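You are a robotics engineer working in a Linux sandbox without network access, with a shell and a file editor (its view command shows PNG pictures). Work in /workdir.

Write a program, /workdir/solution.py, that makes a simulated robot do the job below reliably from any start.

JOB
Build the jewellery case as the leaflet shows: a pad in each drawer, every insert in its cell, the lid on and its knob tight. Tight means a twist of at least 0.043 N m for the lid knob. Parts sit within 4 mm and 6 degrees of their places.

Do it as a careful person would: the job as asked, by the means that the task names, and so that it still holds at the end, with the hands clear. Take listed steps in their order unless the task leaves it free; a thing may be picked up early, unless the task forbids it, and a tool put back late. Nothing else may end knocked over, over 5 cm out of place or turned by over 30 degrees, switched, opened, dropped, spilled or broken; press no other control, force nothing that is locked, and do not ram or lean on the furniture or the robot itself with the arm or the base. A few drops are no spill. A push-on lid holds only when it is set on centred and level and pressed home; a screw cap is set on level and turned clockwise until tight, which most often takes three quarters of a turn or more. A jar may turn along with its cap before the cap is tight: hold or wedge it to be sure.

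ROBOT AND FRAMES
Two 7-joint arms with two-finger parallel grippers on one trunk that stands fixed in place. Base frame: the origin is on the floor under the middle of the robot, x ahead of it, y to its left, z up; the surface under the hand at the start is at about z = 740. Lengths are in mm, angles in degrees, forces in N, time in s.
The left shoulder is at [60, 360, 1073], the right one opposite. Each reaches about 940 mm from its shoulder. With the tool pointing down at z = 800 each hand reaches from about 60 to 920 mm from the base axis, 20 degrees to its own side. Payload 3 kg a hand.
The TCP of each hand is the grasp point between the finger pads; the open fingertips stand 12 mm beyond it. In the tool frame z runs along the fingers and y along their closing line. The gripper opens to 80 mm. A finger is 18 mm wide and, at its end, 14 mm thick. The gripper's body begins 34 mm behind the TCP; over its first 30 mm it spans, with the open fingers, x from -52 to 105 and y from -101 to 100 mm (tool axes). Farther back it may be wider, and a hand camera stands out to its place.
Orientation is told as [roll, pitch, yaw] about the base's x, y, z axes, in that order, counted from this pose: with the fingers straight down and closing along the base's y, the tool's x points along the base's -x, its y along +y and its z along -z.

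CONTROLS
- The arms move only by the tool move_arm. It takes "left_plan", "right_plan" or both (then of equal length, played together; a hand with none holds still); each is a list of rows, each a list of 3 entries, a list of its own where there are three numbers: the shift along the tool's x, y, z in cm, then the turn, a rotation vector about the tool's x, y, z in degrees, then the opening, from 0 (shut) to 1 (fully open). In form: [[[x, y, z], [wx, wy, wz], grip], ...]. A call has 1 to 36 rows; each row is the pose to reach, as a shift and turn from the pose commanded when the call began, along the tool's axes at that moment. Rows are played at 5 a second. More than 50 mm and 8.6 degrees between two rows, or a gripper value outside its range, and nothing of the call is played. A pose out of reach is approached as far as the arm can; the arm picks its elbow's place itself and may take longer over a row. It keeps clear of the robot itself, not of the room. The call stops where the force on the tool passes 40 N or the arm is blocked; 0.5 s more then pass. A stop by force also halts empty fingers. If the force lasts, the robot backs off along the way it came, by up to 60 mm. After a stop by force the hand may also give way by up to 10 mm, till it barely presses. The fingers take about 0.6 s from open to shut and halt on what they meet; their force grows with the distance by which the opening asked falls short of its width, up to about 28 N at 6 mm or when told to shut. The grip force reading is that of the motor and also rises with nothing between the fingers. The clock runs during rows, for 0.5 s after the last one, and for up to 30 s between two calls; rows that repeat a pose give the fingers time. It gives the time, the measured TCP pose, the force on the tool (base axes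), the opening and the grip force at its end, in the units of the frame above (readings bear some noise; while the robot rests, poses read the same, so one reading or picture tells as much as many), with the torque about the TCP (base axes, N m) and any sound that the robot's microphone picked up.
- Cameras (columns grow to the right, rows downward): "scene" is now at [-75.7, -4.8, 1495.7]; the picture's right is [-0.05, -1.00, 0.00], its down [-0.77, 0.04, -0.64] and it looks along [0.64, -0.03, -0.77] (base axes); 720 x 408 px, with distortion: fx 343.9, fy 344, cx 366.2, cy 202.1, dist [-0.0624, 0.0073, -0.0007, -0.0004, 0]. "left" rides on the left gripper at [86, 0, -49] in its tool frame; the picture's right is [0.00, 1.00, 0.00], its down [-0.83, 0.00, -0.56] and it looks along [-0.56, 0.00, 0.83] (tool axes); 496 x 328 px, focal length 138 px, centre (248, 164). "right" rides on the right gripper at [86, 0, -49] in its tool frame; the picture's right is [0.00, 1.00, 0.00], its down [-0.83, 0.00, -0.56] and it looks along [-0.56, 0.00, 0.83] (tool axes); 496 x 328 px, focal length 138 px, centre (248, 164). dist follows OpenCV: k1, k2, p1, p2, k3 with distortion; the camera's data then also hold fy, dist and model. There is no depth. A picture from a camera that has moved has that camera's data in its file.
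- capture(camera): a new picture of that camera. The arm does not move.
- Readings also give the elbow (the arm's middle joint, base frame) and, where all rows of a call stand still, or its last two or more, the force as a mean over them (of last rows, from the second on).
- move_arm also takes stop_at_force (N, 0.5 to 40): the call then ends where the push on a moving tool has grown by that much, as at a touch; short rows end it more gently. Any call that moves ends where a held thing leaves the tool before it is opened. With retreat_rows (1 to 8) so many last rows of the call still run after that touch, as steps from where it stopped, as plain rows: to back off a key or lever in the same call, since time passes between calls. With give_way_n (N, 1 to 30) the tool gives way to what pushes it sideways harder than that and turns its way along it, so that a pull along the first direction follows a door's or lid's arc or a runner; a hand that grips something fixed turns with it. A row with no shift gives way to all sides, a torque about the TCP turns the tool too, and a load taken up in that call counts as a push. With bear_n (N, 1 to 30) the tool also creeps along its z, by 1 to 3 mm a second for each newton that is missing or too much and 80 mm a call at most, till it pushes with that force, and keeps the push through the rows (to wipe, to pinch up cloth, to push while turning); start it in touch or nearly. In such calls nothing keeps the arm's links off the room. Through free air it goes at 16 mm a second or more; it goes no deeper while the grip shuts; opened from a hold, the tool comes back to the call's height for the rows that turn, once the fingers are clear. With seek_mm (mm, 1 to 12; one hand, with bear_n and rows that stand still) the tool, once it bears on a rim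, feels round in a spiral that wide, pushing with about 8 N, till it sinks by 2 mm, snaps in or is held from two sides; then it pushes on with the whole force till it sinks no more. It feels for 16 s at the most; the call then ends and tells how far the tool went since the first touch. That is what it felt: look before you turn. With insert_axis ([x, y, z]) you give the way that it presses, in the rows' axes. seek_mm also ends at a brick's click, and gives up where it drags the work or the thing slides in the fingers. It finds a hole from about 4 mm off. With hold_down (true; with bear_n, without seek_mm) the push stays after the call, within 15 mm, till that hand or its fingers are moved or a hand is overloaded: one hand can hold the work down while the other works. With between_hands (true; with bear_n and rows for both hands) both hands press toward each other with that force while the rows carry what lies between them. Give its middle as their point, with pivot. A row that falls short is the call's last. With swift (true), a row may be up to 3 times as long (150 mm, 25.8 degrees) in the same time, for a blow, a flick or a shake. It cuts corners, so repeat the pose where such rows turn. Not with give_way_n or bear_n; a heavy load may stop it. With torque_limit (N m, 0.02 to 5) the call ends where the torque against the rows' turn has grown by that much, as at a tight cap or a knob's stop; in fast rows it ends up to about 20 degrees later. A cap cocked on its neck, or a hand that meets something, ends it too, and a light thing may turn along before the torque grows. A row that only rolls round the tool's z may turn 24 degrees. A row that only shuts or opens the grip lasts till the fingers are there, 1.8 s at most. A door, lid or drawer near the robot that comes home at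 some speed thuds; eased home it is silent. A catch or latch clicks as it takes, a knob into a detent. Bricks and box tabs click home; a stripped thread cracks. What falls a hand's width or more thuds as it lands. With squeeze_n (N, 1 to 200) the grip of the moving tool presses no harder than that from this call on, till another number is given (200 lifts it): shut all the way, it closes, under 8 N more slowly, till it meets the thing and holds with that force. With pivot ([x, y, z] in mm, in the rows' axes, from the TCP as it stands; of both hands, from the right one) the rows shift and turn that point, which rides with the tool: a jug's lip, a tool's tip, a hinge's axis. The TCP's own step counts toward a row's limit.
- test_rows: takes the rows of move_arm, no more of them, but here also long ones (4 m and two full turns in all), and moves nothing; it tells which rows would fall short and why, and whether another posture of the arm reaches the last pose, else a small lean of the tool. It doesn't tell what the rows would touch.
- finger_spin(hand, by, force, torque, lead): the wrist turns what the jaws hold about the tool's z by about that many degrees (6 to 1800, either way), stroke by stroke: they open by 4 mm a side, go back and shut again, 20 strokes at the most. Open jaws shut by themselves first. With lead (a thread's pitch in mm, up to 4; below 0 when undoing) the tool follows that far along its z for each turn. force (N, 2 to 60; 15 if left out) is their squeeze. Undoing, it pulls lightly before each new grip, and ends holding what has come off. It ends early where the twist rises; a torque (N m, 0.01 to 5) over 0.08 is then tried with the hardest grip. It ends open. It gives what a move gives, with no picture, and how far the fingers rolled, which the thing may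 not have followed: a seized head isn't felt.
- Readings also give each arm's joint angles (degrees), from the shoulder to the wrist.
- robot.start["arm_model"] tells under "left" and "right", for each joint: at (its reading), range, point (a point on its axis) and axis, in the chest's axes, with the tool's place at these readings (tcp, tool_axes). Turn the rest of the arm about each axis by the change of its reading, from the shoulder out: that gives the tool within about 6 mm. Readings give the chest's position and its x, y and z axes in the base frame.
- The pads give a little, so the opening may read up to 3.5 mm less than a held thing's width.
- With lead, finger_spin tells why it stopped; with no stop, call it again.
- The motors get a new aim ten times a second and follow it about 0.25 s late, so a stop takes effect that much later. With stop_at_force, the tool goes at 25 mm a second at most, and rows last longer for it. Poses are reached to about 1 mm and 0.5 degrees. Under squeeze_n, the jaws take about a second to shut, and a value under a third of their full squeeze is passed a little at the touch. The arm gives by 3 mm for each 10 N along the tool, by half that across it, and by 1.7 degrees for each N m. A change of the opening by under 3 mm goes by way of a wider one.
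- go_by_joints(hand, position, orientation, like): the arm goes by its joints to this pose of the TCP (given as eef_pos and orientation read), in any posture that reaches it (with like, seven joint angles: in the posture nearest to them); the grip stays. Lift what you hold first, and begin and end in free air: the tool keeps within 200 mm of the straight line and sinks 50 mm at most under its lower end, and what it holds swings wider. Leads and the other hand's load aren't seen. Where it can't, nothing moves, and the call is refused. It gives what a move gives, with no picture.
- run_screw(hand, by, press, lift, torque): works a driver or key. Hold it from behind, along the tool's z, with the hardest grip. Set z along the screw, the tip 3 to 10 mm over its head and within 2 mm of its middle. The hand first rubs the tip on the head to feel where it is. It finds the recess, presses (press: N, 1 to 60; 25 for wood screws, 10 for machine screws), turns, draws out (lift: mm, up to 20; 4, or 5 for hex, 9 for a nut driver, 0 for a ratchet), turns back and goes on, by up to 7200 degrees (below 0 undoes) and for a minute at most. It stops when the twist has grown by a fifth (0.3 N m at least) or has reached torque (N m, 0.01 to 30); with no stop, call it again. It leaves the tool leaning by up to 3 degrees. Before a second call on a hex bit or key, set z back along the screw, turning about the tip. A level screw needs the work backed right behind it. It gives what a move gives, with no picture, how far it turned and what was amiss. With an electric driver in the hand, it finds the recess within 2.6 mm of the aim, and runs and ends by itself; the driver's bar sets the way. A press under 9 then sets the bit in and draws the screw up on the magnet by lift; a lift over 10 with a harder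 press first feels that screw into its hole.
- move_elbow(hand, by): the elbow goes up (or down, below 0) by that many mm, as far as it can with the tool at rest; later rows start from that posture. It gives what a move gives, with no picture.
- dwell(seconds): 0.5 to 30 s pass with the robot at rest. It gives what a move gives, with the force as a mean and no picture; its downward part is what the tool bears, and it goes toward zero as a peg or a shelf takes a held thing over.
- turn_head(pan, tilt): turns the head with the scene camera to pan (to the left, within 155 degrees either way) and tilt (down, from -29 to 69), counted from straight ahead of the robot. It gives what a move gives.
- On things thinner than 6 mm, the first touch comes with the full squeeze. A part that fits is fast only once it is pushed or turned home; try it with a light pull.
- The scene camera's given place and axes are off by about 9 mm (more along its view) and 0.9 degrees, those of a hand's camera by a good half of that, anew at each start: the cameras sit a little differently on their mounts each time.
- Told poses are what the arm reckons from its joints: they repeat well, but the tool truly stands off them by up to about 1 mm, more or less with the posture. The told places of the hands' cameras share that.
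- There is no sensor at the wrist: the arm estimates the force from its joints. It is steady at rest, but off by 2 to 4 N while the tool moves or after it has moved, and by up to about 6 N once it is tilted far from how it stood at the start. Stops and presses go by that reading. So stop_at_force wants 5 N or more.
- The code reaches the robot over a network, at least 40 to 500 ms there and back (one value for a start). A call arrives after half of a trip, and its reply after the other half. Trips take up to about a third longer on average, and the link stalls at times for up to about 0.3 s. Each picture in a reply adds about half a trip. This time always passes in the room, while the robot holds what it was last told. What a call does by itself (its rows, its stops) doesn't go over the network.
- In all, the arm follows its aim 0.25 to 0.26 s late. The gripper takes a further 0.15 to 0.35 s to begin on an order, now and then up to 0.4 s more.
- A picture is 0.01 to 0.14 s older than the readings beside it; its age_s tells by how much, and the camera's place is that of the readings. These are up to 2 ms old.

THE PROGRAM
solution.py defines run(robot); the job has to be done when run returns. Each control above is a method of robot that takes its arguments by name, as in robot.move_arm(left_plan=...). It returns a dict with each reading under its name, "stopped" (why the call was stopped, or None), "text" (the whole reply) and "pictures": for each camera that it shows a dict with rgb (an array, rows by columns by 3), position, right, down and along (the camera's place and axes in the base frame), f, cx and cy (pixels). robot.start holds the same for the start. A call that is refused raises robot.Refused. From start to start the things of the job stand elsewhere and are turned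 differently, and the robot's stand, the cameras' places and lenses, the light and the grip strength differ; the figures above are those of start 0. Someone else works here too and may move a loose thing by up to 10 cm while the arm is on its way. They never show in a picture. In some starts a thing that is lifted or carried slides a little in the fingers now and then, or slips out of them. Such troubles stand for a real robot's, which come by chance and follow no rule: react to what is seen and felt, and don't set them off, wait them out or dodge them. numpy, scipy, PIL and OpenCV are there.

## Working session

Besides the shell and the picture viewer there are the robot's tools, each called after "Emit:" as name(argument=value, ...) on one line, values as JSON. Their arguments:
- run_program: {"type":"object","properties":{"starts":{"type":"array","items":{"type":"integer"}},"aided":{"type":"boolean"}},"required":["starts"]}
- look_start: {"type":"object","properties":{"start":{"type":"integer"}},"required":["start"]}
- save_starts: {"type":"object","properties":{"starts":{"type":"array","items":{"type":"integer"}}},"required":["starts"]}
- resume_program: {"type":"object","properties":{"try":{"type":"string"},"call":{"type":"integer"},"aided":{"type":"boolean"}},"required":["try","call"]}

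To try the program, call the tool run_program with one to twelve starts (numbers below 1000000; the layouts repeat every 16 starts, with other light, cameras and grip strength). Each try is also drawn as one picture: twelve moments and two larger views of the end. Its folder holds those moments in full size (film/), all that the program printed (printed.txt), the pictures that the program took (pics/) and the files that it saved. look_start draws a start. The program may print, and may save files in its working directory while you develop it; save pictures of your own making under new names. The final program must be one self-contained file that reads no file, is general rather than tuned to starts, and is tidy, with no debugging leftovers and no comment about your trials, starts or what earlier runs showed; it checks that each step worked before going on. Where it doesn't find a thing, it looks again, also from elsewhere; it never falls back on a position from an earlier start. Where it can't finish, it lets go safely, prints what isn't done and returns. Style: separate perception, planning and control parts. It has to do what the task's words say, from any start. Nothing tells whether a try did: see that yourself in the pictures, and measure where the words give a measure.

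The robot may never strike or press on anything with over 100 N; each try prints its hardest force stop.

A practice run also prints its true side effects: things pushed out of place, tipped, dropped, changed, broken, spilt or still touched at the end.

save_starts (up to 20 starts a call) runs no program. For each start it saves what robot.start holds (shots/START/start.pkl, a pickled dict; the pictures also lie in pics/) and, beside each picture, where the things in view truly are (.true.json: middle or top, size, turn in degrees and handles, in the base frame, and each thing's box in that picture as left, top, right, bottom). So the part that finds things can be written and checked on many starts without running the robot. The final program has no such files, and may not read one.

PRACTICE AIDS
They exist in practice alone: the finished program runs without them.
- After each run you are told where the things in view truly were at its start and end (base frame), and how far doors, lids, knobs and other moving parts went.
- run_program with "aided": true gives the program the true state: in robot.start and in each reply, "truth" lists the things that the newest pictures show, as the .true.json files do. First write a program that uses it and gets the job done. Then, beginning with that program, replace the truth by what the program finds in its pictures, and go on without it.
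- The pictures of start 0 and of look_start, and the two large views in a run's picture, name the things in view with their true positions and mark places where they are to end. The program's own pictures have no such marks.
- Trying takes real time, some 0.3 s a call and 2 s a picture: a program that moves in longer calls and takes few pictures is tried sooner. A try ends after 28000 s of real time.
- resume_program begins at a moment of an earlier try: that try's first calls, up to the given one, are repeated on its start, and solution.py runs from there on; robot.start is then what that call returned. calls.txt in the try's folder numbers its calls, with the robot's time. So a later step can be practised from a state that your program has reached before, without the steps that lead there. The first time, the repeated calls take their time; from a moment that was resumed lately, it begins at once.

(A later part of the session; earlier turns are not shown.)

View /workdir/runs/002_start1/pics/000_scene.png

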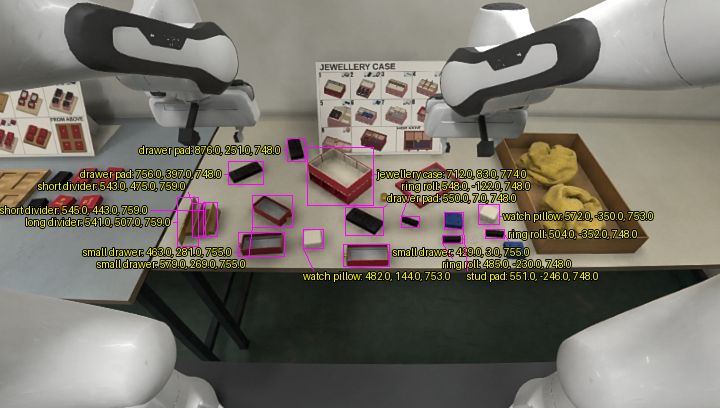

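```bash
cd /workdir; mkdir -p tmp; cat > tmp/ls.py <<'E'
import json,glob,pickle
for s in range(16):
    th={}
    for c in ['scene','left','right']:
        for t in json.load(open(f'shots/{s}/pics/000_{c}.true.json'))['things']:
            th[(t['name'],tuple(t['centre']))]=t
    d=pickle.load(open(f'shots/{s}/start.pkl','rb'))
    print('---',s,d['left_eef_pos'],d['right_eef_pos'],d['head pan, tilt'], d['chest position'])
    for k in sorted(th):
        t=th[k]
        print('  ',t['name'],t['centre'],t['size'],t['yaw'],t['tilt'],t['foot_top_z'],{a:b for a,b in t.items() if a not in('name','centre','size','yaw','tilt','foot_top_z','box')} or '')
E
python3 tmp/ls.py; python3 -c "
from PIL import Image
for s in (0,1):
    im=Image.open(f'shots/{s}/pics/000_scene.png'); im.resize((1800,1020),Image.LANCZOS).save(f'tmp/s{s}.png')
"
```

```text
--- 0 [406.7, 55.2, 1090.9] [468.6, -374.4, 1098.2] [-3.1, 50.3] [0.0, 0.0, 1072.8]
   drawer pad [613.0, 236.0, 748.0] [45.0, 101.0, 16.0] 100.0 0 [740.0, 756.0] 
   drawer pad [642.0, 149.0, 748.0] [45.0, 101.0, 16.0] 88.0 0 [740.0, 756.0] 
   drawer pad [677.0, 41.0, 748.0] [45.0, 101.0, 16.0] -125.0 0 [740.0, 756.0] 
   jewellery case [618.0, -116.0, 774.0] [168.0, 110.0, 69.0] 87.0 0 [740.0, 809.0] 
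   long divider [542.0, 377.0, 759.0] [161.0, 2.0, 28.0] 1.0 0 [745.0, 773.0] 
   ring roll [406.0, -405.0, 748.0] [49.0, 15.0, 17.0] -30.0 0 [740.0, 757.0] 
   ring roll [524.0, -454.0, 748.0] [49.0, 15.0, 17.0] 70.0 0 [740.0, 757.0] 
   ring roll [659.0, -529.0, 748.0] [49.0, 15.0, 17.0] -33.0 0 [740.0, 757.0] 
   short divider [543.0, 345.0, 759.0] [103.0, 2.0, 28.0] 1.0 0 [745.0, 773.0] 
   short divider [544.0, 313.0, 759.0] [103.0, 2.0, 28.0] 1.0 0 [745.0, 773.0] 
   small drawer [399.0, 26.0, 755.0] [50.0, 117.0, 29.0] -15.0 0 [740.0, 769.0] 
   small drawer [456.0, 169.0, 755.0] [50.0, 117.0, 29.0] 158.0 0 [740.0, 769.0] 
   small drawer [503.0, -53.0, 755.0] [50.0, 117.0, 29.0] 10.0 0 [740.0, 769.0] 
   stud pad [469.0, -321.0, 748.0] [49.0, 46.0, 16.0] -170.0 0 [740.0, 756.0] 
   watch pillow [410.0, -89.0, 753.0] [49.0, 46.0, 26.0] 120.0 0 [740.0, 766.0] 
   watch pillow [486.0, -207.0, 753.0] [49.0, 46.0, 26.0] -3.0 0 [740.0, 766.0] 
--- 1 [510.2, 314.0, 1067.9] [520.7, -220.9, 1031.8] [-0.3, 47.7] [0.1, -0.0, 1073.0]
   drawer pad [550.0, 7.0, 748.0] [45.0, 101.0, 16.0] 146.0 0 [740.0, 756.0] 
   drawer pad [756.0, 397.0, 748.0] [45.0, 101.0, 16.0] 37.0 0 [740.0, 756.0] 
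   drawer pad [876.0, 251.0, 748.0] [45.0, 101.0, 16.0] 107.0 0 [740.0, 756.0] 
   jewellery case [712.0, 83.0, 774.0] [168.0, 110.0, 69.0] -131.0 0 [740.0, 809.0] 
   long divider [541.0, 507.0, 759.0] [161.0, 2.0, 28.0] 4.0 0 [745.0, 773.0] 
   ring roll [485.0, -230.0, 748.0] [49.0, 15.0, 17.0] -90.0 0 [740.0, 757.0] 
   ring roll [504.0, -352.0, 748.0] [49.0, 15.0, 17.0] 85.0 0 [740.0, 757.0] 
   ring roll [548.0, -122.0, 748.0] [49.0, 15.0, 17.0] -117.0 0 [740.0, 757.0] 
   short divider [543.0, 475.0, 759.0] [103.0, 2.0, 28.0] 4.0 0 [745.0, 773.0] 
   short divider [545.0, 443.0, 759.0] [103.0, 2.0, 28.0] 4.0 0 [745.0, 773.0] 
   small drawer [429.0, 3.0, 755.0] [50.0, 117.0, 29.0] -179.0 0 [740.0, 769.0] 
   small drawer [463.0, 281.0, 755.0] [50.0, 117.0, 29.0] -175.0 0 [740.0, 769.0] 
   small drawer [579.0, 269.0, 755.0] [50.0, 117.0, 29.0] -33.0 0 [740.0, 769.0] 
   stud pad [551.0, -246.0, 748.0] [49.0, 46.0, 16.0] -98.0 0 [740.0, 756.0] 
   watch pillow [482.0, 144.0, 753.0] [49.0, 46.0, 26.0] -81.0 0 [740.0, 766.0] 
   watch pillow [572.0, -350.0, 753.0] [49.0, 46.0, 26.0] -123.0 0 [740.0, 766.0] 
--- 2 [614.5, 193.4, 1066.7] [618.1, -276.1, 1070.2] [-1.4, 47.0] [-0.0, -0.0, 1072.9]
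   drawer pad [575.0, -124.0, 748.0] [45.0, 101.0, 16.0] 152.0 0 [740.0, 756.0] 
   drawer pad [630.0, 166.0, 748.0] [45.0, 101.0, 16.0] -90.0 0 [740.0, 756.0] 
   drawer pad [802.0, 175.0, 748.0] [45.0, 101.0, 16.0] 140.0 0 [740.0, 756.0] 
   jewellery case [752.0, 15.0, 774.0] [168.0, 110.0, 69.0] 171.0 0 [740.0, 809.0] 
   long divider [667.0, 429.0, 759.0] [161.0, 2.0, 28.0] -3.0 0 [745.0, 773.0] 
   ring roll [441.0, -195.0, 748.0] [49.0, 15.0, 17.0] 121.0 0 [740.0, 757.0] 
   ring roll [449.0, -491.0, 748.0] [49.0, 15.0, 17.0] -78.0 0 [740.0, 757.0] 
   ring roll [767.0, -393.0, 748.0] [49.0, 15.0, 17.0] -104.0 0 [740.0, 757.0] 
   short divider [663.0, 365.0, 759.0] [103.0, 2.0, 28.0] -3.0 0 [745.0, 773.0] 
   short divider [665.0, 397.0, 759.0] [103.0, 2.0, 28.0] -3.0 0 [745.0, 773.0] 
   small drawer [496.0, 66.0, 755.0] [50.0, 117.0, 29.0] 115.0 0 [740.0, 769.0] 
   small drawer [501.0, 194.0, 755.0] [50.0, 117.0, 29.0] -88.0 0 [740.0, 769.0] 
   small drawer [539.0, 297.0, 755.0] [50.0, 117.0, 29.0] -97.0 0 [740.0, 769.0] 
   stud pad [451.0, -35.0, 748.0] [49.0, 46.0, 16.0] 33.0 0 [740.0, 756.0] 
   watch pillow [547.0, -255.0, 753.0] [49.0, 46.0, 26.0] -99.0 0 [740.0, 766.0] 
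   watch pillow [607.0, -427.0, 753.0] [49.0, 46.0, 26.0] 170.0 0 [740.0, 766.0] 
--- 3 [572.7, 317.6, 1060.2] [650.7, -233.0, 1064.5] [-0.9, 48.1] [0.0, -0.0, 1073.0]
   drawer pad [448.0, 398.0, 748.0] [45.0, 101.0, 16.0] 21.0 0 [740.0, 756.0] 
   drawer pad [622.0, 285.0, 748.0] [45.0, 101.0, 16.0] -35.0 0 [740.0, 756.0] 
   drawer pad [715.0, 158.0, 748.0] [45.0, 101.0, 16.0] -100.0 0 [740.0, 756.0] 
   jewellery case [695.0, -9.0, 774.0] [168.0, 110.0, 69.0] -147.0 0 [740.0, 809.0] 
   long divider [594.0, 479.0, 759.0] [161.0, 2.0, 28.0] 4.0 0 [745.0, 773.0] 
   ring roll [409.0, -243.0, 748.0] [49.0, 15.0, 17.0] -54.0 0 [740.0, 757.0] 
   ring roll [439.0, -323.0, 748.0] [49.0, 15.0, 17.0] -118.0 0 [740.0, 757.0] 
   ring roll [757.0, -459.0, 748.0] [49.0, 15.0, 17.0] 161.0 0 [740.0, 757.0] 
   short divider [595.0, 447.0, 759.0] [103.0, 2.0, 28.0] 4.0 0 [745.0, 773.0] 
   short divider [597.0, 415.0, 759.0] [103.0, 2.0, 28.0] 4.0 0 [745.0, 773.0] 
   small drawer [467.0, 92.0, 755.0] [50.0, 117.0, 29.0] 107.0 0 [740.0, 769.0] 
   small drawer [482.0, 223.0, 755.0] [50.0, 117.0, 29.0] -90.0 0 [740.0, 769.0] 
   small drawer [485.0, 4.0, 755.0] [50.0, 117.0, 29.0] -92.0 0 [740.0, 769.0] 
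   stud pad [587.0, -396.0, 748.0] [49.0, 46.0, 16.0] 148.0 0 [740.0, 756.0] 
   watch pillow [421.0, -101.0, 753.0] [49.0, 46.0, 26.0] 152.0 0 [740.0, 766.0] 
   watch pillow [456.0, -429.0, 753.0] [49.0, 46.0, 26.0] -29.0 0 [740.0, 766.0] 
--- 4 [641.8, 197.1, 1076.7] [518.0, -223.3, 1068.5] [-4.9, 47.8] [0.3, 0.1, 1073.0]
   drawer pad [635.0, 77.0, 748.0] [45.0, 101.0, 16.0] 172.0 0 [740.0, 756.0] 
   drawer pad [759.0, -14.0, 748.0] [45.0, 101.0, 16.0] -172.0 0 [740.0, 756.0] 
   drawer pad [818.0, 170.0, 748.0] [45.0, 101.0, 16.0] -9.0 0 [740.0, 756.0] 
   jewellery case [707.0, -214.0, 774.0] [168.0, 110.0, 69.0] -1.0 0 [740.0, 809.0] 
   long divider [633.0, 336.0, 759.0] [161.0, 2.0, 28.0] 2.0 0 [745.0, 773.0] 
   ring roll [567.0, -187.0, 748.0] [49.0, 15.0, 17.0] 1.0 0 [740.0, 757.0] 
   ring roll [693.0, -382.0, 748.0] [49.0, 15.0, 17.0] 30.0 0 [740.0, 757.0] 
   ring roll [698.0, -606.0, 748.0] [49.0, 15.0, 17.0] -132.0 0 [740.0, 757.0] 
   short divider [634.0, 304.0, 759.0] [103.0, 2.0, 28.0] 2.0 0 [745.0, 773.0] 
   short divider [635.0, 272.0, 759.0] [103.0, 2.0, 28.0] 2.0 0 [745.0, 773.0] 
   small drawer [478.0, 251.0, 755.0] [50.0, 117.0, 29.0] -103.0 0 [740.0, 769.0] 
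   small drawer [507.0, -23.0, 755.0] [50.0, 117.0, 29.0] -89.0 0 [740.0, 769.0] 
   small drawer [651.0, -87.0, 755.0] [50.0, 117.0, 29.0] -91.0 0 [740.0, 769.0] 
   stud pad [599.0, -404.0, 748.0] [49.0, 46.0, 16.0] 49.0 0 [740.0, 756.0] 
   watch pillow [466.0, -255.0, 753.0] [49.0, 46.0, 26.0] -138.0 0 [740.0, 766.0] 
   watch pillow [524.0, -132.0, 753.0] [49.0, 46.0, 26.0] 89.0 0 [740.0, 766.0] 
--- 5 [462.0, 304.2, 1045.6] [608.0, -138.8, 1055.9] [5.3, 46.6] [-0.1, -0.1, 1072.8]
   drawer pad [598.0, 50.0, 748.0] [45.0, 101.0, 16.0] 111.0 0 [740.0, 756.0] 
   drawer pad [699.0, 403.0, 748.0] [45.0, 101.0, 16.0] 44.0 0 [740.0, 756.0] 
   drawer pad [754.0, 275.0, 748.0] [45.0, 101.0, 16.0] 133.0 0 [740.0, 756.0] 
   jewellery case [768.0, 106.0, 774.0] [168.0, 110.0, 69.0] 85.0 0 [740.0, 809.0] 
   long divider [520.0, 527.0, 759.0] [161.0, 2.0, 28.0] 9.0 0 [745.0, 773.0] 
   ring roll [518.0, -250.0, 748.0] [49.0, 15.0, 17.0] 162.0 0 [740.0, 757.0] 
   ring roll [553.0, -70.0, 748.0] [49.0, 15.0, 17.0] -113.0 0 [740.0, 757.0] 
   ring roll [804.0, -367.0, 748.0] [49.0, 15.0, 17.0] 136.0 0 [740.0, 757.0] 
   short divider [525.0, 496.0, 759.0] [103.0, 2.0, 28.0] 9.0 0 [745.0, 773.0] 
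   short divider [530.0, 464.0, 759.0] [103.0, 2.0, 28.0] 9.0 0 [745.0, 773.0] 
   small drawer [493.0, 295.0, 755.0] [50.0, 117.0, 29.0] -92.0 0 [740.0, 769.0] 
   small drawer [533.0, 371.0, 755.0] [50.0, 117.0, 29.0] -86.0 0 [740.0, 769.0] 
   small drawer [622.0, 205.0, 755.0] [50.0, 117.0, 29.0] 72.0 0 [740.0, 769.0] 
   stud pad [481.0, -96.0, 748.0] [49.0, 46.0, 16.0] -39.0 0 [740.0, 756.0] 
   watch pillow [463.0, 112.0, 753.0] [49.0, 46.0, 26.0] 49.0 0 [740.0, 766.0] 
   watch pillow [491.0, -176.0, 753.0] [49.0, 46.0, 26.0] -168.0 0 [740.0, 766.0] 
--- 6 [523.2, 202.8, 1083.7] [585.6, -319.6, 1020.3] [1.2, 50.9] [-0.2, 0.0, 1073.0]
   drawer pad [606.0, -8.0, 748.0] [45.0, 101.0, 16.0] -26.0 0 [740.0, 756.0] 
   drawer pad [617.0, 228.0, 748.0] [45.0, 101.0, 16.0] 35.0 0 [740.0, 756.0] 
   drawer pad [711.0, 87.0, 748.0] [45.0, 101.0, 16.0] -172.0 0 [740.0, 756.0] 
   jewellery case [446.0, -12.0, 774.0] [168.0, 110.0, 69.0] 106.0 0 [740.0, 809.0] 
   long divider [477.0, 461.0, 759.0] [161.0, 2.0, 28.0] 4.0 0 [745.0, 773.0] 
   ring roll [342.0, -295.0, 748.0] [49.0, 15.0, 17.0] -150.0 0 [740.0, 757.0] 
   ring roll [393.0, -412.0, 748.0] [49.0, 15.0, 17.0] 84.0 0 [740.0, 757.0] 
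   ring roll [639.0, -435.0, 748.0] [49.0, 15.0, 17.0] -37.0 0 [740.0, 757.0] 
   short divider [479.0, 429.0, 759.0] [103.0, 2.0, 28.0] 4.0 0 [745.0, 773.0] 
   short divider [482.0, 397.0, 759.0] [103.0, 2.0, 28.0] 4.0 0 [745.0, 773.0] 
   small drawer [364.0, 307.0, 755.0] [50.0, 117.0, 29.0] -179.0 0 [740.0, 769.0] 
   small drawer [431.0, 162.0, 755.0] [50.0, 117.0, 29.0] -113.0 0 [740.0, 769.0] 
   small drawer [488.0, 281.0, 755.0] [50.0, 117.0, 29.0] -129.0 0 [740.0, 769.0] 
   stud pad [704.0, -14.0, 748.0] [49.0, 46.0, 16.0] 80.0 0 [740.0, 756.0] 
   watch pillow [377.0, -211.0, 753.0] [49.0, 46.0, 26.0] 128.0 0 [740.0, 766.0] 
   watch pillow [464.0, -214.0, 753.0] [49.0, 46.0, 26.0] -133.0 0 [740.0, 766.0] 
--- 7 [586.2, 147.0, 1026.8] [494.8, -313.9, 1089.1] [-3.2, 46.4] [-0.1, -0.0, 1073.1]
   drawer pad [814.0, 110.0, 748.0] [45.0, 101.0, 16.0] -167.0 0 [740.0, 756.0] 
   drawer pad [821.0, -60.0, 748.0] [45.0, 101.0, 16.0] 54.0 0 [740.0, 756.0] 
   drawer pad [854.0, 298.0, 748.0] [45.0, 101.0, 16.0] -124.0 0 [740.0, 756.0] 
   jewellery case [664.0, -50.0, 774.0] [168.0, 110.0, 69.0] -179.0 0 [740.0, 809.0] 
   long divider [695.0, 411.0, 759.0] [161.0, 2.0, 28.0] 27.0 0 [745.0, 773.0] 
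   ring roll [583.0, -483.0, 748.0] [49.0, 15.0, 17.0] -69.0 0 [740.0, 757.0] 
   ring roll [648.0, -146.0, 748.0] [49.0, 15.0, 17.0] 92.0 0 [740.0, 757.0] 
   ring roll [674.0, -444.0, 748.0] [49.0, 15.0, 17.0] -29.0 0 [740.0, 757.0] 
   short divider [710.0, 383.0, 759.0] [103.0, 2.0, 28.0] 27.0 0 [745.0, 773.0] 
   short divider [725.0, 354.0, 759.0] [103.0, 2.0, 28.0] 27.0 0 [745.0, 773.0] 
   small drawer [564.0, 209.0, 755.0] [50.0, 117.0, 29.0] 172.0 0 [740.0, 769.0] 
   small drawer [666.0, 68.0, 755.0] [50.0, 117.0, 29.0] 94.0 0 [740.0, 769.0] 
   small drawer [691.0, 220.0, 755.0] [50.0, 117.0, 29.0] 0.0 0 [740.0, 769.0] 
   stud pad [594.0, -170.0, 748.0] [49.0, 46.0, 16.0] 97.0 0 [740.0, 756.0] 
   watch pillow [560.0, -258.0, 753.0] [49.0, 46.0, 26.0] 107.0 0 [740.0, 766.0] 
   watch pillow [567.0, -389.0, 753.0] [49.0, 46.0, 26.0] -97.0 0 [740.0, 766.0] 
--- 8 [542.6, 169.1, 1054.0] [439.7, -289.4, 1014.7] [-10.9, 51.4] [-0.1, 0.0, 1073.0]
   drawer pad [571.0, 151.0, 748.0] [45.0, 101.0, 16.0] 29.0 0 [740.0, 756.0] 
   drawer pad [690.0, 57.0, 748.0] [45.0, 101.0, 16.0] 138.0 0 [740.0, 756.0] 
   drawer pad [736.0, -66.0, 748.0] [45.0, 101.0, 16.0] -177.0 0 [740.0, 756.0] 
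   jewellery case [522.0, -72.0, 774.0] [168.0, 110.0, 69.0] 97.0 0 [740.0, 809.0] 
   long divider [567.0, 359.0, 759.0] [161.0, 2.0, 28.0] -3.0 0 [745.0, 773.0] 
   ring roll [440.0, -410.0, 748.0] [49.0, 15.0, 17.0] -20.0 0 [740.0, 757.0] 
   ring roll [630.0, -555.0, 748.0] [49.0, 15.0, 17.0] 61.0 0 [740.0, 757.0] 
   ring roll [670.0, -403.0, 748.0] [49.0, 15.0, 17.0] -20.0 0 [740.0, 757.0] 
   short divider [563.0, 295.0, 759.0] [103.0, 2.0, 28.0] -3.0 0 [745.0, 773.0] 
   short divider [565.0, 327.0, 759.0] [103.0, 2.0, 28.0] -3.0 0 [745.0, 773.0] 
   small drawer [398.0, 3.0, 755.0] [50.0, 117.0, 29.0] 178.0 0 [740.0, 769.0] 
   small drawer [433.0, 156.0, 755.0] [50.0, 117.0, 29.0] 135.0 0 [740.0, 769.0] 
   small drawer [800.0, 221.0, 755.0] [50.0, 117.0, 29.0] 95.0 0 [740.0, 769.0] 
   stud pad [648.0, -131.0, 748.0] [49.0, 46.0, 16.0] -73.0 0 [740.0, 756.0] 
   watch pillow [419.0, -230.0, 753.0] [49.0, 46.0, 26.0] 89.0 0 [740.0, 766.0] 
   watch pillow [532.0, -452.0, 753.0] [49.0, 46.0, 26.0] 56.0 0 [740.0, 766.0] 
--- 9 [533.1, 161.4, 1050.1] [578.2, -265.5, 1081.2] [-0.1, 47.1] [-0.0, 0.1, 1073.0]
   drawer pad [744.0, 311.0, 748.0] [45.0, 101.0, 16.0] -82.0 0 [740.0, 756.0] 
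   drawer pad [745.0, 200.0, 748.0] [45.0, 101.0, 16.0] 141.0 0 [740.0, 756.0] 
   drawer pad [773.0, 89.0, 748.0] [45.0, 101.0, 16.0] -87.0 0 [740.0, 756.0] 
   jewellery case [729.0, -62.0, 774.0] [168.0, 110.0, 69.0] -82.0 0 [740.0, 809.0] 
   long divider [496.0, 413.0, 759.0] [161.0, 2.0, 28.0] 6.0 0 [745.0, 773.0] 
   ring roll [488.0, -358.0, 748.0] [49.0, 15.0, 17.0] -91.0 0 [740.0, 757.0] 
   ring roll [646.0, -406.0, 748.0] [49.0, 15.0, 17.0] -60.0 0 [740.0, 757.0] 
   ring roll [687.0, -512.0, 748.0] [49.0, 15.0, 17.0] -44.0 0 [740.0, 757.0] 
   short divider [499.0, 381.0, 759.0] [103.0, 2.0, 28.0] 6.0 0 [745.0, 773.0] 
   short divider [502.0, 349.0, 759.0] [103.0, 2.0, 28.0] 6.0 0 [745.0, 773.0] 
   small drawer [482.0, 234.0, 755.0] [50.0, 117.0, 29.0] -80.0 0 [740.0, 769.0] 
   small drawer [531.0, 102.0, 755.0] [50.0, 117.0, 29.0] -139.0 0 [740.0, 769.0] 
   small drawer [564.0, -113.0, 755.0] [50.0, 117.0, 29.0] 90.0 0 [740.0, 769.0] 
   stud pad [640.0, -202.0, 748.0] [49.0, 46.0, 16.0] -109.0 0 [740.0, 756.0] 
   watch pillow [463.0, -9.0, 753.0] [49.0, 46.0, 26.0] 169.0 0 [740.0, 766.0] 
   watch pillow [608.0, -288.0, 753.0] [49.0, 46.0, 26.0] -36.0 0 [740.0, 766.0] 
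--- 10 [609.0, 314.8, 1037.5] [640.1, -238.4, 1063.6] [0.9, 46.7] [-0.0, 0.2, 1073.0]
   drawer pad [639.0, 160.0, 748.0] [45.0, 101.0, 16.0] -86.0 0 [740.0, 756.0] 
   drawer pad [669.0, 237.0, 748.0] [45.0, 101.0, 16.0] 81.0 0 [740.0, 756.0] 
   drawer pad [832.0, 340.0, 748.0] [45.0, 101.0, 16.0] 125.0 0 [740.0, 756.0] 
   jewellery case [732.0, -2.0, 774.0] [168.0, 110.0, 69.0] -115.0 0 [740.0, 809.0] 
   long divider [601.0, 480.0, 759.0] [161.0, 2.0, 28.0] -7.0 0 [745.0, 773.0] 
   ring roll [465.0, -133.0, 748.0] [49.0, 15.0, 17.0] -78.0 0 [740.0, 757.0] 
   ring roll [478.0, -218.0, 748.0] [49.0, 15.0, 17.0] 20.0 0 [740.0, 757.0] 
   ring roll [562.0, -22.0, 748.0] [49.0, 15.0, 17.0] -115.0 0 [740.0, 757.0] 
   short divider [593.0, 416.0, 759.0] [103.0, 2.0, 28.0] -7.0 0 [745.0, 773.0] 
   short divider [597.0, 448.0, 759.0] [103.0, 2.0, 28.0] -7.0 0 [745.0, 773.0] 
   small drawer [463.0, 398.0, 755.0] [50.0, 117.0, 29.0] -18.0 0 [740.0, 769.0] 
   small drawer [497.0, 267.0, 755.0] [50.0, 117.0, 29.0] -99.0 0 [740.0, 769.0] 
   small drawer [532.0, 120.0, 755.0] [50.0, 117.0, 29.0] 174.0 0 [740.0, 769.0] 
   stud pad [553.0, -270.0, 748.0] [49.0, 46.0, 16.0] -50.0 0 [740.0, 756.0] 
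   watch pillow [565.0, -105.0, 753.0] [49.0, 46.0, 26.0] -128.0 0 [740.0, 766.0] 
   watch pillow [659.0, -325.0, 753.0] [49.0, 46.0, 26.0] -73.0 0 [740.0, 766.0] 
--- 11 [589.0, 106.2, 1010.3] [432.6, -302.1, 1020.1] [-8.5, 49.6] [0.1, -0.0, 1073.1]
   drawer pad [628.0, 46.0, 748.0] [45.0, 101.0, 16.0] -80.0 0 [740.0, 756.0] 
   drawer pad [729.0, 39.0, 748.0] [45.0, 101.0, 16.0] -177.0 0 [740.0, 756.0] 
   drawer pad [751.0, 211.0, 748.0] [45.0, 101.0, 16.0] 3.0 0 [740.0, 756.0] 
   jewellery case [653.0, -131.0, 774.0] [168.0, 110.0, 69.0] -165.0 0 [740.0, 809.0] 
   long divider [550.0, 317.0, 759.0] [161.0, 2.0, 28.0] -8.0 0 [745.0, 773.0] 
   ring roll [431.0, -433.0, 748.0] [49.0, 15.0, 17.0] 121.0 0 [740.0, 757.0] 
   ring roll [568.0, -487.0, 748.0] [49.0, 15.0, 17.0] -128.0 0 [740.0, 757.0] 
   ring roll [700.0, -566.0, 748.0] [49.0, 15.0, 17.0] -168.0 0 [740.0, 757.0] 
   short divider [542.0, 254.0, 759.0] [103.0, 2.0, 28.0] -8.0 0 [745.0, 773.0] 
   short divider [546.0, 285.0, 759.0] [103.0, 2.0, 28.0] -8.0 0 [745.0, 773.0] 
   small drawer [428.0, 181.0, 755.0] [50.0, 117.0, 29.0] -94.0 0 [740.0, 769.0] 
   small drawer [480.0, 106.0, 755.0] [50.0, 117.0, 29.0] -87.0 0 [740.0, 769.0] 
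   small drawer [493.0, 16.0, 755.0] [50.0, 117.0, 29.0] -89.0 0 [740.0, 769.0] 
   stud pad [512.0, -296.0, 748.0] [49.0, 46.0, 16.0] -76.0 0 [740.0, 756.0] 
   watch pillow [432.0, -268.0, 753.0] [49.0, 46.0, 26.0] 76.0 0 [740.0, 766.0] 
   watch pillow [523.0, -582.0, 753.0] [49.0, 46.0, 26.0] 42.0 0 [740.0, 766.0] 
--- 12 [561.9, 300.1, 1096.5] [527.7, -263.3, 1067.2] [4.7, 46.0] [-0.0, 0.1, 1073.1]
   drawer pad [703.0, 215.0, 748.0] [45.0, 101.0, 16.0] -93.0 0 [740.0, 756.0] 
   drawer pad [767.0, 351.0, 748.0] [45.0, 101.0, 16.0] -73.0 0 [740.0, 756.0] 
   drawer pad [851.0, 194.0, 748.0] [45.0, 101.0, 16.0] -84.0 0 [740.0, 756.0] 
   jewellery case [789.0, 56.0, 774.0] [168.0, 110.0, 69.0] -167.0 0 [740.0, 809.0] 
   long divider [598.0, 451.0, 759.0] [161.0, 2.0, 28.0] 5.0 0 [745.0, 773.0] 
   ring roll [503.0, -340.0, 748.0] [49.0, 15.0, 17.0] -8.0 0 [740.0, 757.0] 
   ring roll [602.0, -137.0, 748.0] [49.0, 15.0, 17.0] -128.0 0 [740.0, 757.0] 
   ring roll [614.0, -62.0, 748.0] [49.0, 15.0, 17.0] 37.0 0 [740.0, 757.0] 
   short divider [601.0, 419.0, 759.0] [103.0, 2.0, 28.0] 5.0 0 [745.0, 773.0] 
   short divider [604.0, 387.0, 759.0] [103.0, 2.0, 28.0] 5.0 0 [745.0, 773.0] 
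   small drawer [489.0, 356.0, 755.0] [50.0, 117.0, 29.0] -166.0 0 [740.0, 769.0] 
   small drawer [545.0, 207.0, 755.0] [50.0, 117.0, 29.0] -109.0 0 [740.0, 769.0] 
   small drawer [576.0, 74.0, 755.0] [50.0, 117.0, 29.0] 31.0 0 [740.0, 769.0] 
   stud pad [790.0, -448.0, 748.0] [49.0, 46.0, 16.0] 95.0 0 [740.0, 756.0] 
   watch pillow [613.0, -238.0, 753.0] [49.0, 46.0, 26.0] 171.0 0 [740.0, 766.0] 
   watch pillow [713.0, -333.0, 753.0] [49.0, 46.0, 26.0] 76.0 0 [740.0, 766.0] 
--- 13 [572.4, 308.3, 1007.4] [601.3, -200.4, 1042.1] [0.1, 46.4] [-0.0, 0.1, 1073.0]
   drawer pad [496.0, -11.0, 748.0] [45.0, 101.0, 16.0] -10.0 0 [740.0, 756.0] 
   drawer pad [782.0, 220.0, 748.0] [45.0, 101.0, 16.0] -71.0 0 [740.0, 756.0] 
   drawer pad [848.0, 310.0, 748.0] [45.0, 101.0, 16.0] 88.0 0 [740.0, 756.0] 
   jewellery case [756.0, 11.0, 774.0] [168.0, 110.0, 69.0] 28.0 0 [740.0, 809.0] 
   long divider [711.0, 461.0, 759.0] [161.0, 2.0, 28.0] 9.0 0 [745.0, 773.0] 
   ring roll [586.0, -42.0, 748.0] [49.0, 15.0, 17.0] -86.0 0 [740.0, 757.0] 
   ring roll [683.0, -243.0, 748.0] [49.0, 15.0, 17.0] -109.0 0 [740.0, 757.0] 
   ring roll [768.0, -181.0, 748.0] [49.0, 15.0, 17.0] 92.0 0 [740.0, 757.0] 
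   short divider [716.0, 430.0, 759.0] [103.0, 2.0, 28.0] 9.0 0 [745.0, 773.0] 
   short divider [721.0, 398.0, 759.0] [103.0, 2.0, 28.0] 9.0 0 [745.0, 773.0] 
   small drawer [556.0, 243.0, 755.0] [50.0, 117.0, 29.0] -88.0 0 [740.0, 769.0] 
   small drawer [612.0, 328.0, 755.0] [50.0, 117.0, 29.0] -96.0 0 [740.0, 769.0] 
   small drawer [626.0, 157.0, 755.0] [50.0, 117.0, 29.0] -77.0 0 [740.0, 769.0] 
   stud pad [604.0, -169.0, 748.0] [49.0, 46.0, 16.0] -9.0 0 [740.0, 756.0] 
   watch pillow [555.0, -428.0, 753.0] [49.0, 46.0, 26.0] 134.0 0 [740.0, 766.0] 
   watch pillow [561.0, -274.0, 753.0] [49.0, 46.0, 26.0] -17.0 0 [740.0, 766.0] 
--- 14 [548.6, 143.6, 1019.2] [619.5, -278.7, 1044.3] [-5.3, 48.0] [0.1, -0.0, 1073.1]
   drawer pad [623.0, 7.0, 748.0] [45.0, 101.0, 16.0] 164.0 0 [740.0, 756.0] 
   drawer pad [624.0, 162.0, 748.0] [45.0, 101.0, 16.0] 97.0 0 [740.0, 756.0] 
   drawer pad [735.0, 80.0, 748.0] [45.0, 101.0, 16.0] -9.0 0 [740.0, 756.0] 
   jewellery case [711.0, -164.0, 774.0] [168.0, 110.0, 69.0] -93.0 0 [740.0, 809.0] 
   long divider [627.0, 308.0, 759.0] [161.0, 2.0, 28.0] 6.0 0 [745.0, 773.0] 
   ring roll [506.0, -571.0, 748.0] [49.0, 15.0, 17.0] -48.0 0 [740.0, 757.0] 
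   ring roll [573.0, -561.0, 748.0] [49.0, 15.0, 17.0] 109.0 0 [740.0, 757.0] 
   ring roll [792.0, -346.0, 748.0] [49.0, 15.0, 17.0] -125.0 0 [740.0, 757.0] 
   short divider [631.0, 277.0, 759.0] [103.0, 2.0, 28.0] 6.0 0 [745.0, 773.0] 
   short divider [634.0, 245.0, 759.0] [103.0, 2.0, 28.0] 6.0 0 [745.0, 773.0] 
   small drawer [440.0, 75.0, 755.0] [50.0, 117.0, 29.0] 171.0 0 [740.0, 769.0] 
   small drawer [463.0, 239.0, 755.0] [50.0, 117.0, 29.0] -140.0 0 [740.0, 769.0] 
   small drawer [501.0, -107.0, 755.0] [50.0, 117.0, 29.0] -14.0 0 [740.0, 769.0] 
   stud pad [585.0, -246.0, 748.0] [49.0, 46.0, 16.0] -162.0 0 [740.0, 756.0] 
   watch pillow [456.0, -311.0, 753.0] [49.0, 46.0, 26.0] 103.0 0 [740.0, 766.0] 
   watch pillow [493.0, -461.0, 753.0] [49.0, 46.0, 26.0] 93.0 0 [740.0, 766.0] 
--- 15 [478.4, 203.5, 1043.6] [522.6, -323.7, 1098.8] [1.4, 47.3] [0.0, 0.0, 1073.0]
   drawer pad [541.0, -20.0, 748.0] [45.0, 101.0, 16.0] -50.0 0 [740.0, 756.0] 
   drawer pad [720.0, 300.0, 748.0] [45.0, 101.0, 16.0] -109.0 0 [740.0, 756.0] 
   drawer pad [759.0, 153.0, 748.0] [45.0, 101.0, 16.0] 7.0 0 [740.0, 756.0] 
   jewellery case [745.0, -22.0, 774.0] [168.0, 110.0, 69.0] -23.0 0 [740.0, 809.0] 
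   long divider [587.0, 431.0, 759.0] [161.0, 2.0, 28.0] 1.0 0 [745.0, 773.0] 
   ring roll [521.0, -235.0, 748.0] [49.0, 15.0, 17.0] -17.0 0 [740.0, 757.0] 
   ring roll [583.0, -505.0, 748.0] [49.0, 15.0, 17.0] 158.0 0 [740.0, 757.0] 
   ring roll [651.0, -411.0, 748.0] [49.0, 15.0, 17.0] -116.0 0 [740.0, 757.0] 
   short divider [587.0, 399.0, 759.0] [103.0, 2.0, 28.0] 1.0 0 [745.0, 773.0] 
   short divider [588.0, 367.0, 759.0] [103.0, 2.0, 28.0] 1.0 0 [745.0, 773.0] 
   small drawer [460.0, 286.0, 755.0] [50.0, 117.0, 29.0] -154.0 0 [740.0, 769.0] 
   small drawer [501.0, 86.0, 755.0] [50.0, 117.0, 29.0] -93.0 0 [740.0, 769.0] 
   small drawer [618.0, 181.0, 755.0] [50.0, 117.0, 29.0] -89.0 0 [740.0, 769.0] 
   stud pad [512.0, -394.0, 748.0] [49.0, 46.0, 16.0] 140.0 0 [740.0, 756.0] 
   watch pillow [485.0, -156.0, 753.0] [49.0, 46.0, 26.0] 168.0 0 [740.0, 766.0] 
   watch pillow [590.0, -159.0, 753.0] [49.0, 46.0, 26.0] -176.0 0 [740.0, 766.0] 
```

View /workdir/tmp/s1.png

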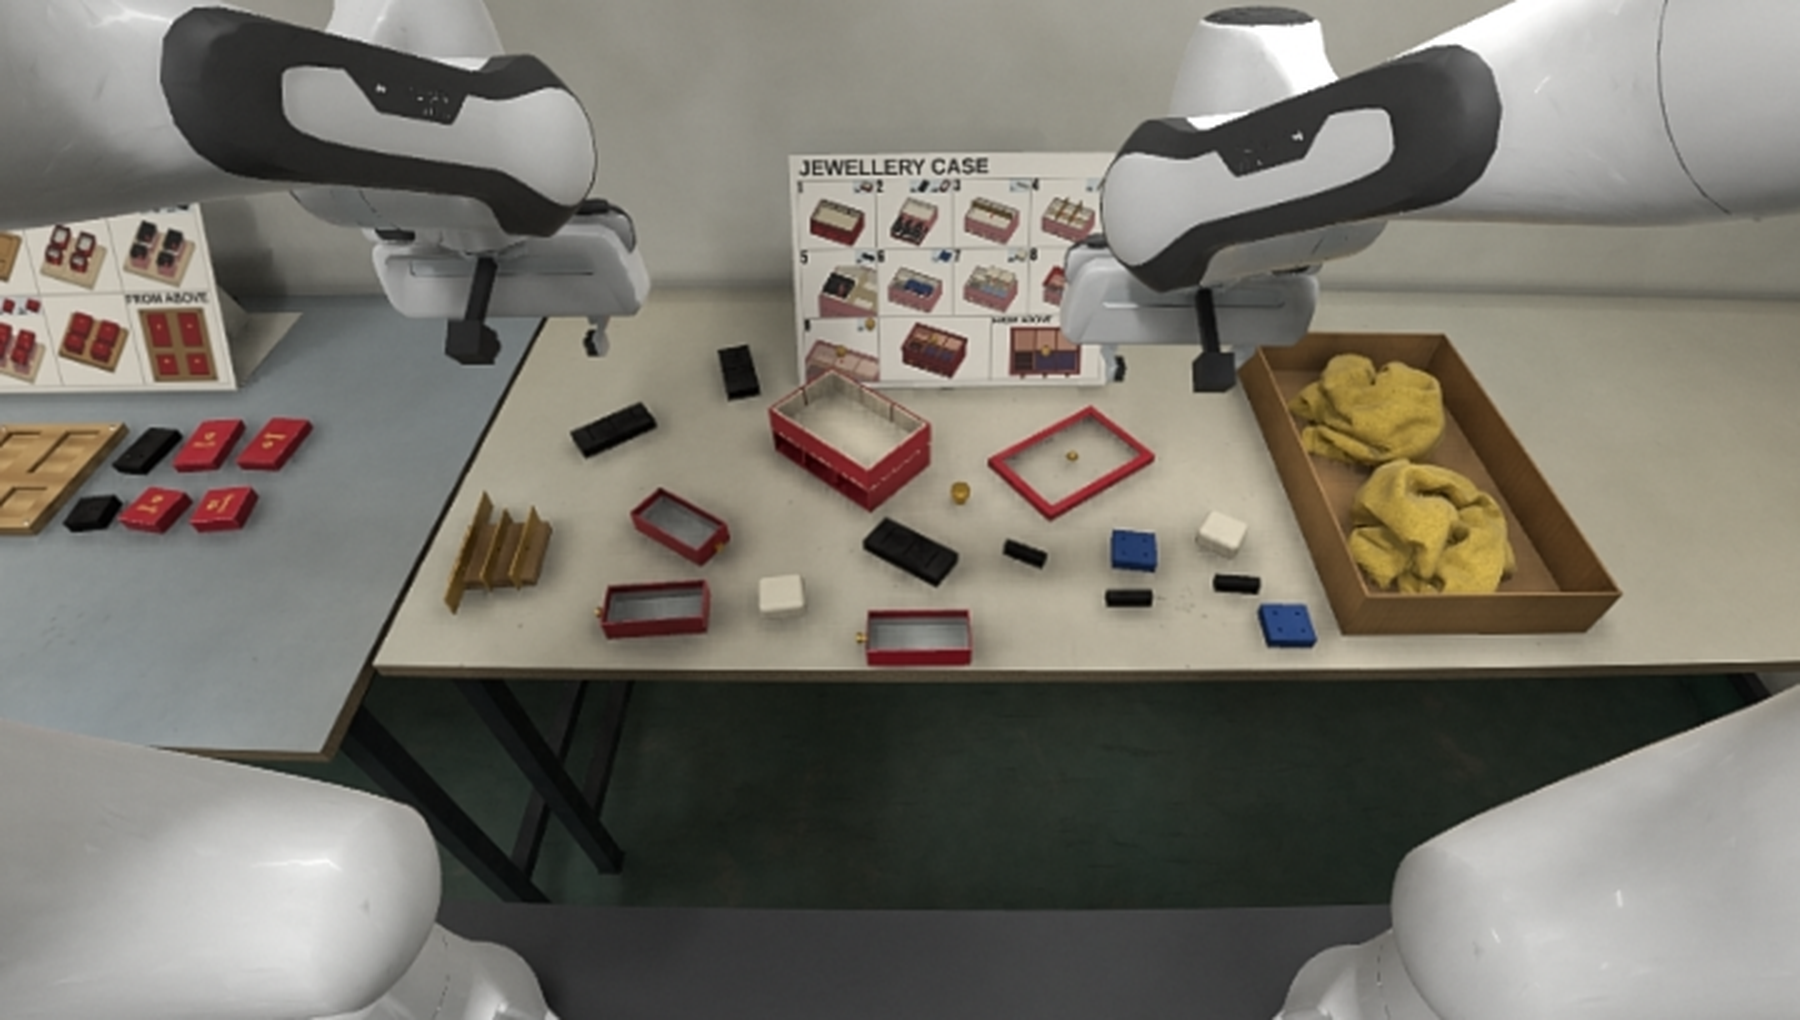

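```bash
cd /workdir; python3 -c "
from PIL import Image
for k in range(2):
    M=Image.new('RGB',(2*900,4*400))
    for i in range(8):
        s=k*8+i
        im=Image.open(f'shots/{s}/pics/000_scene.png').crop((120,50,660,290)).resize((900,400),Image.LANCZOS)
        M.paste(im,((i%2)*900,(i//2)*400))
    M.save(f'tmp/m{k}.png')
"
```

```text
(no output)
```

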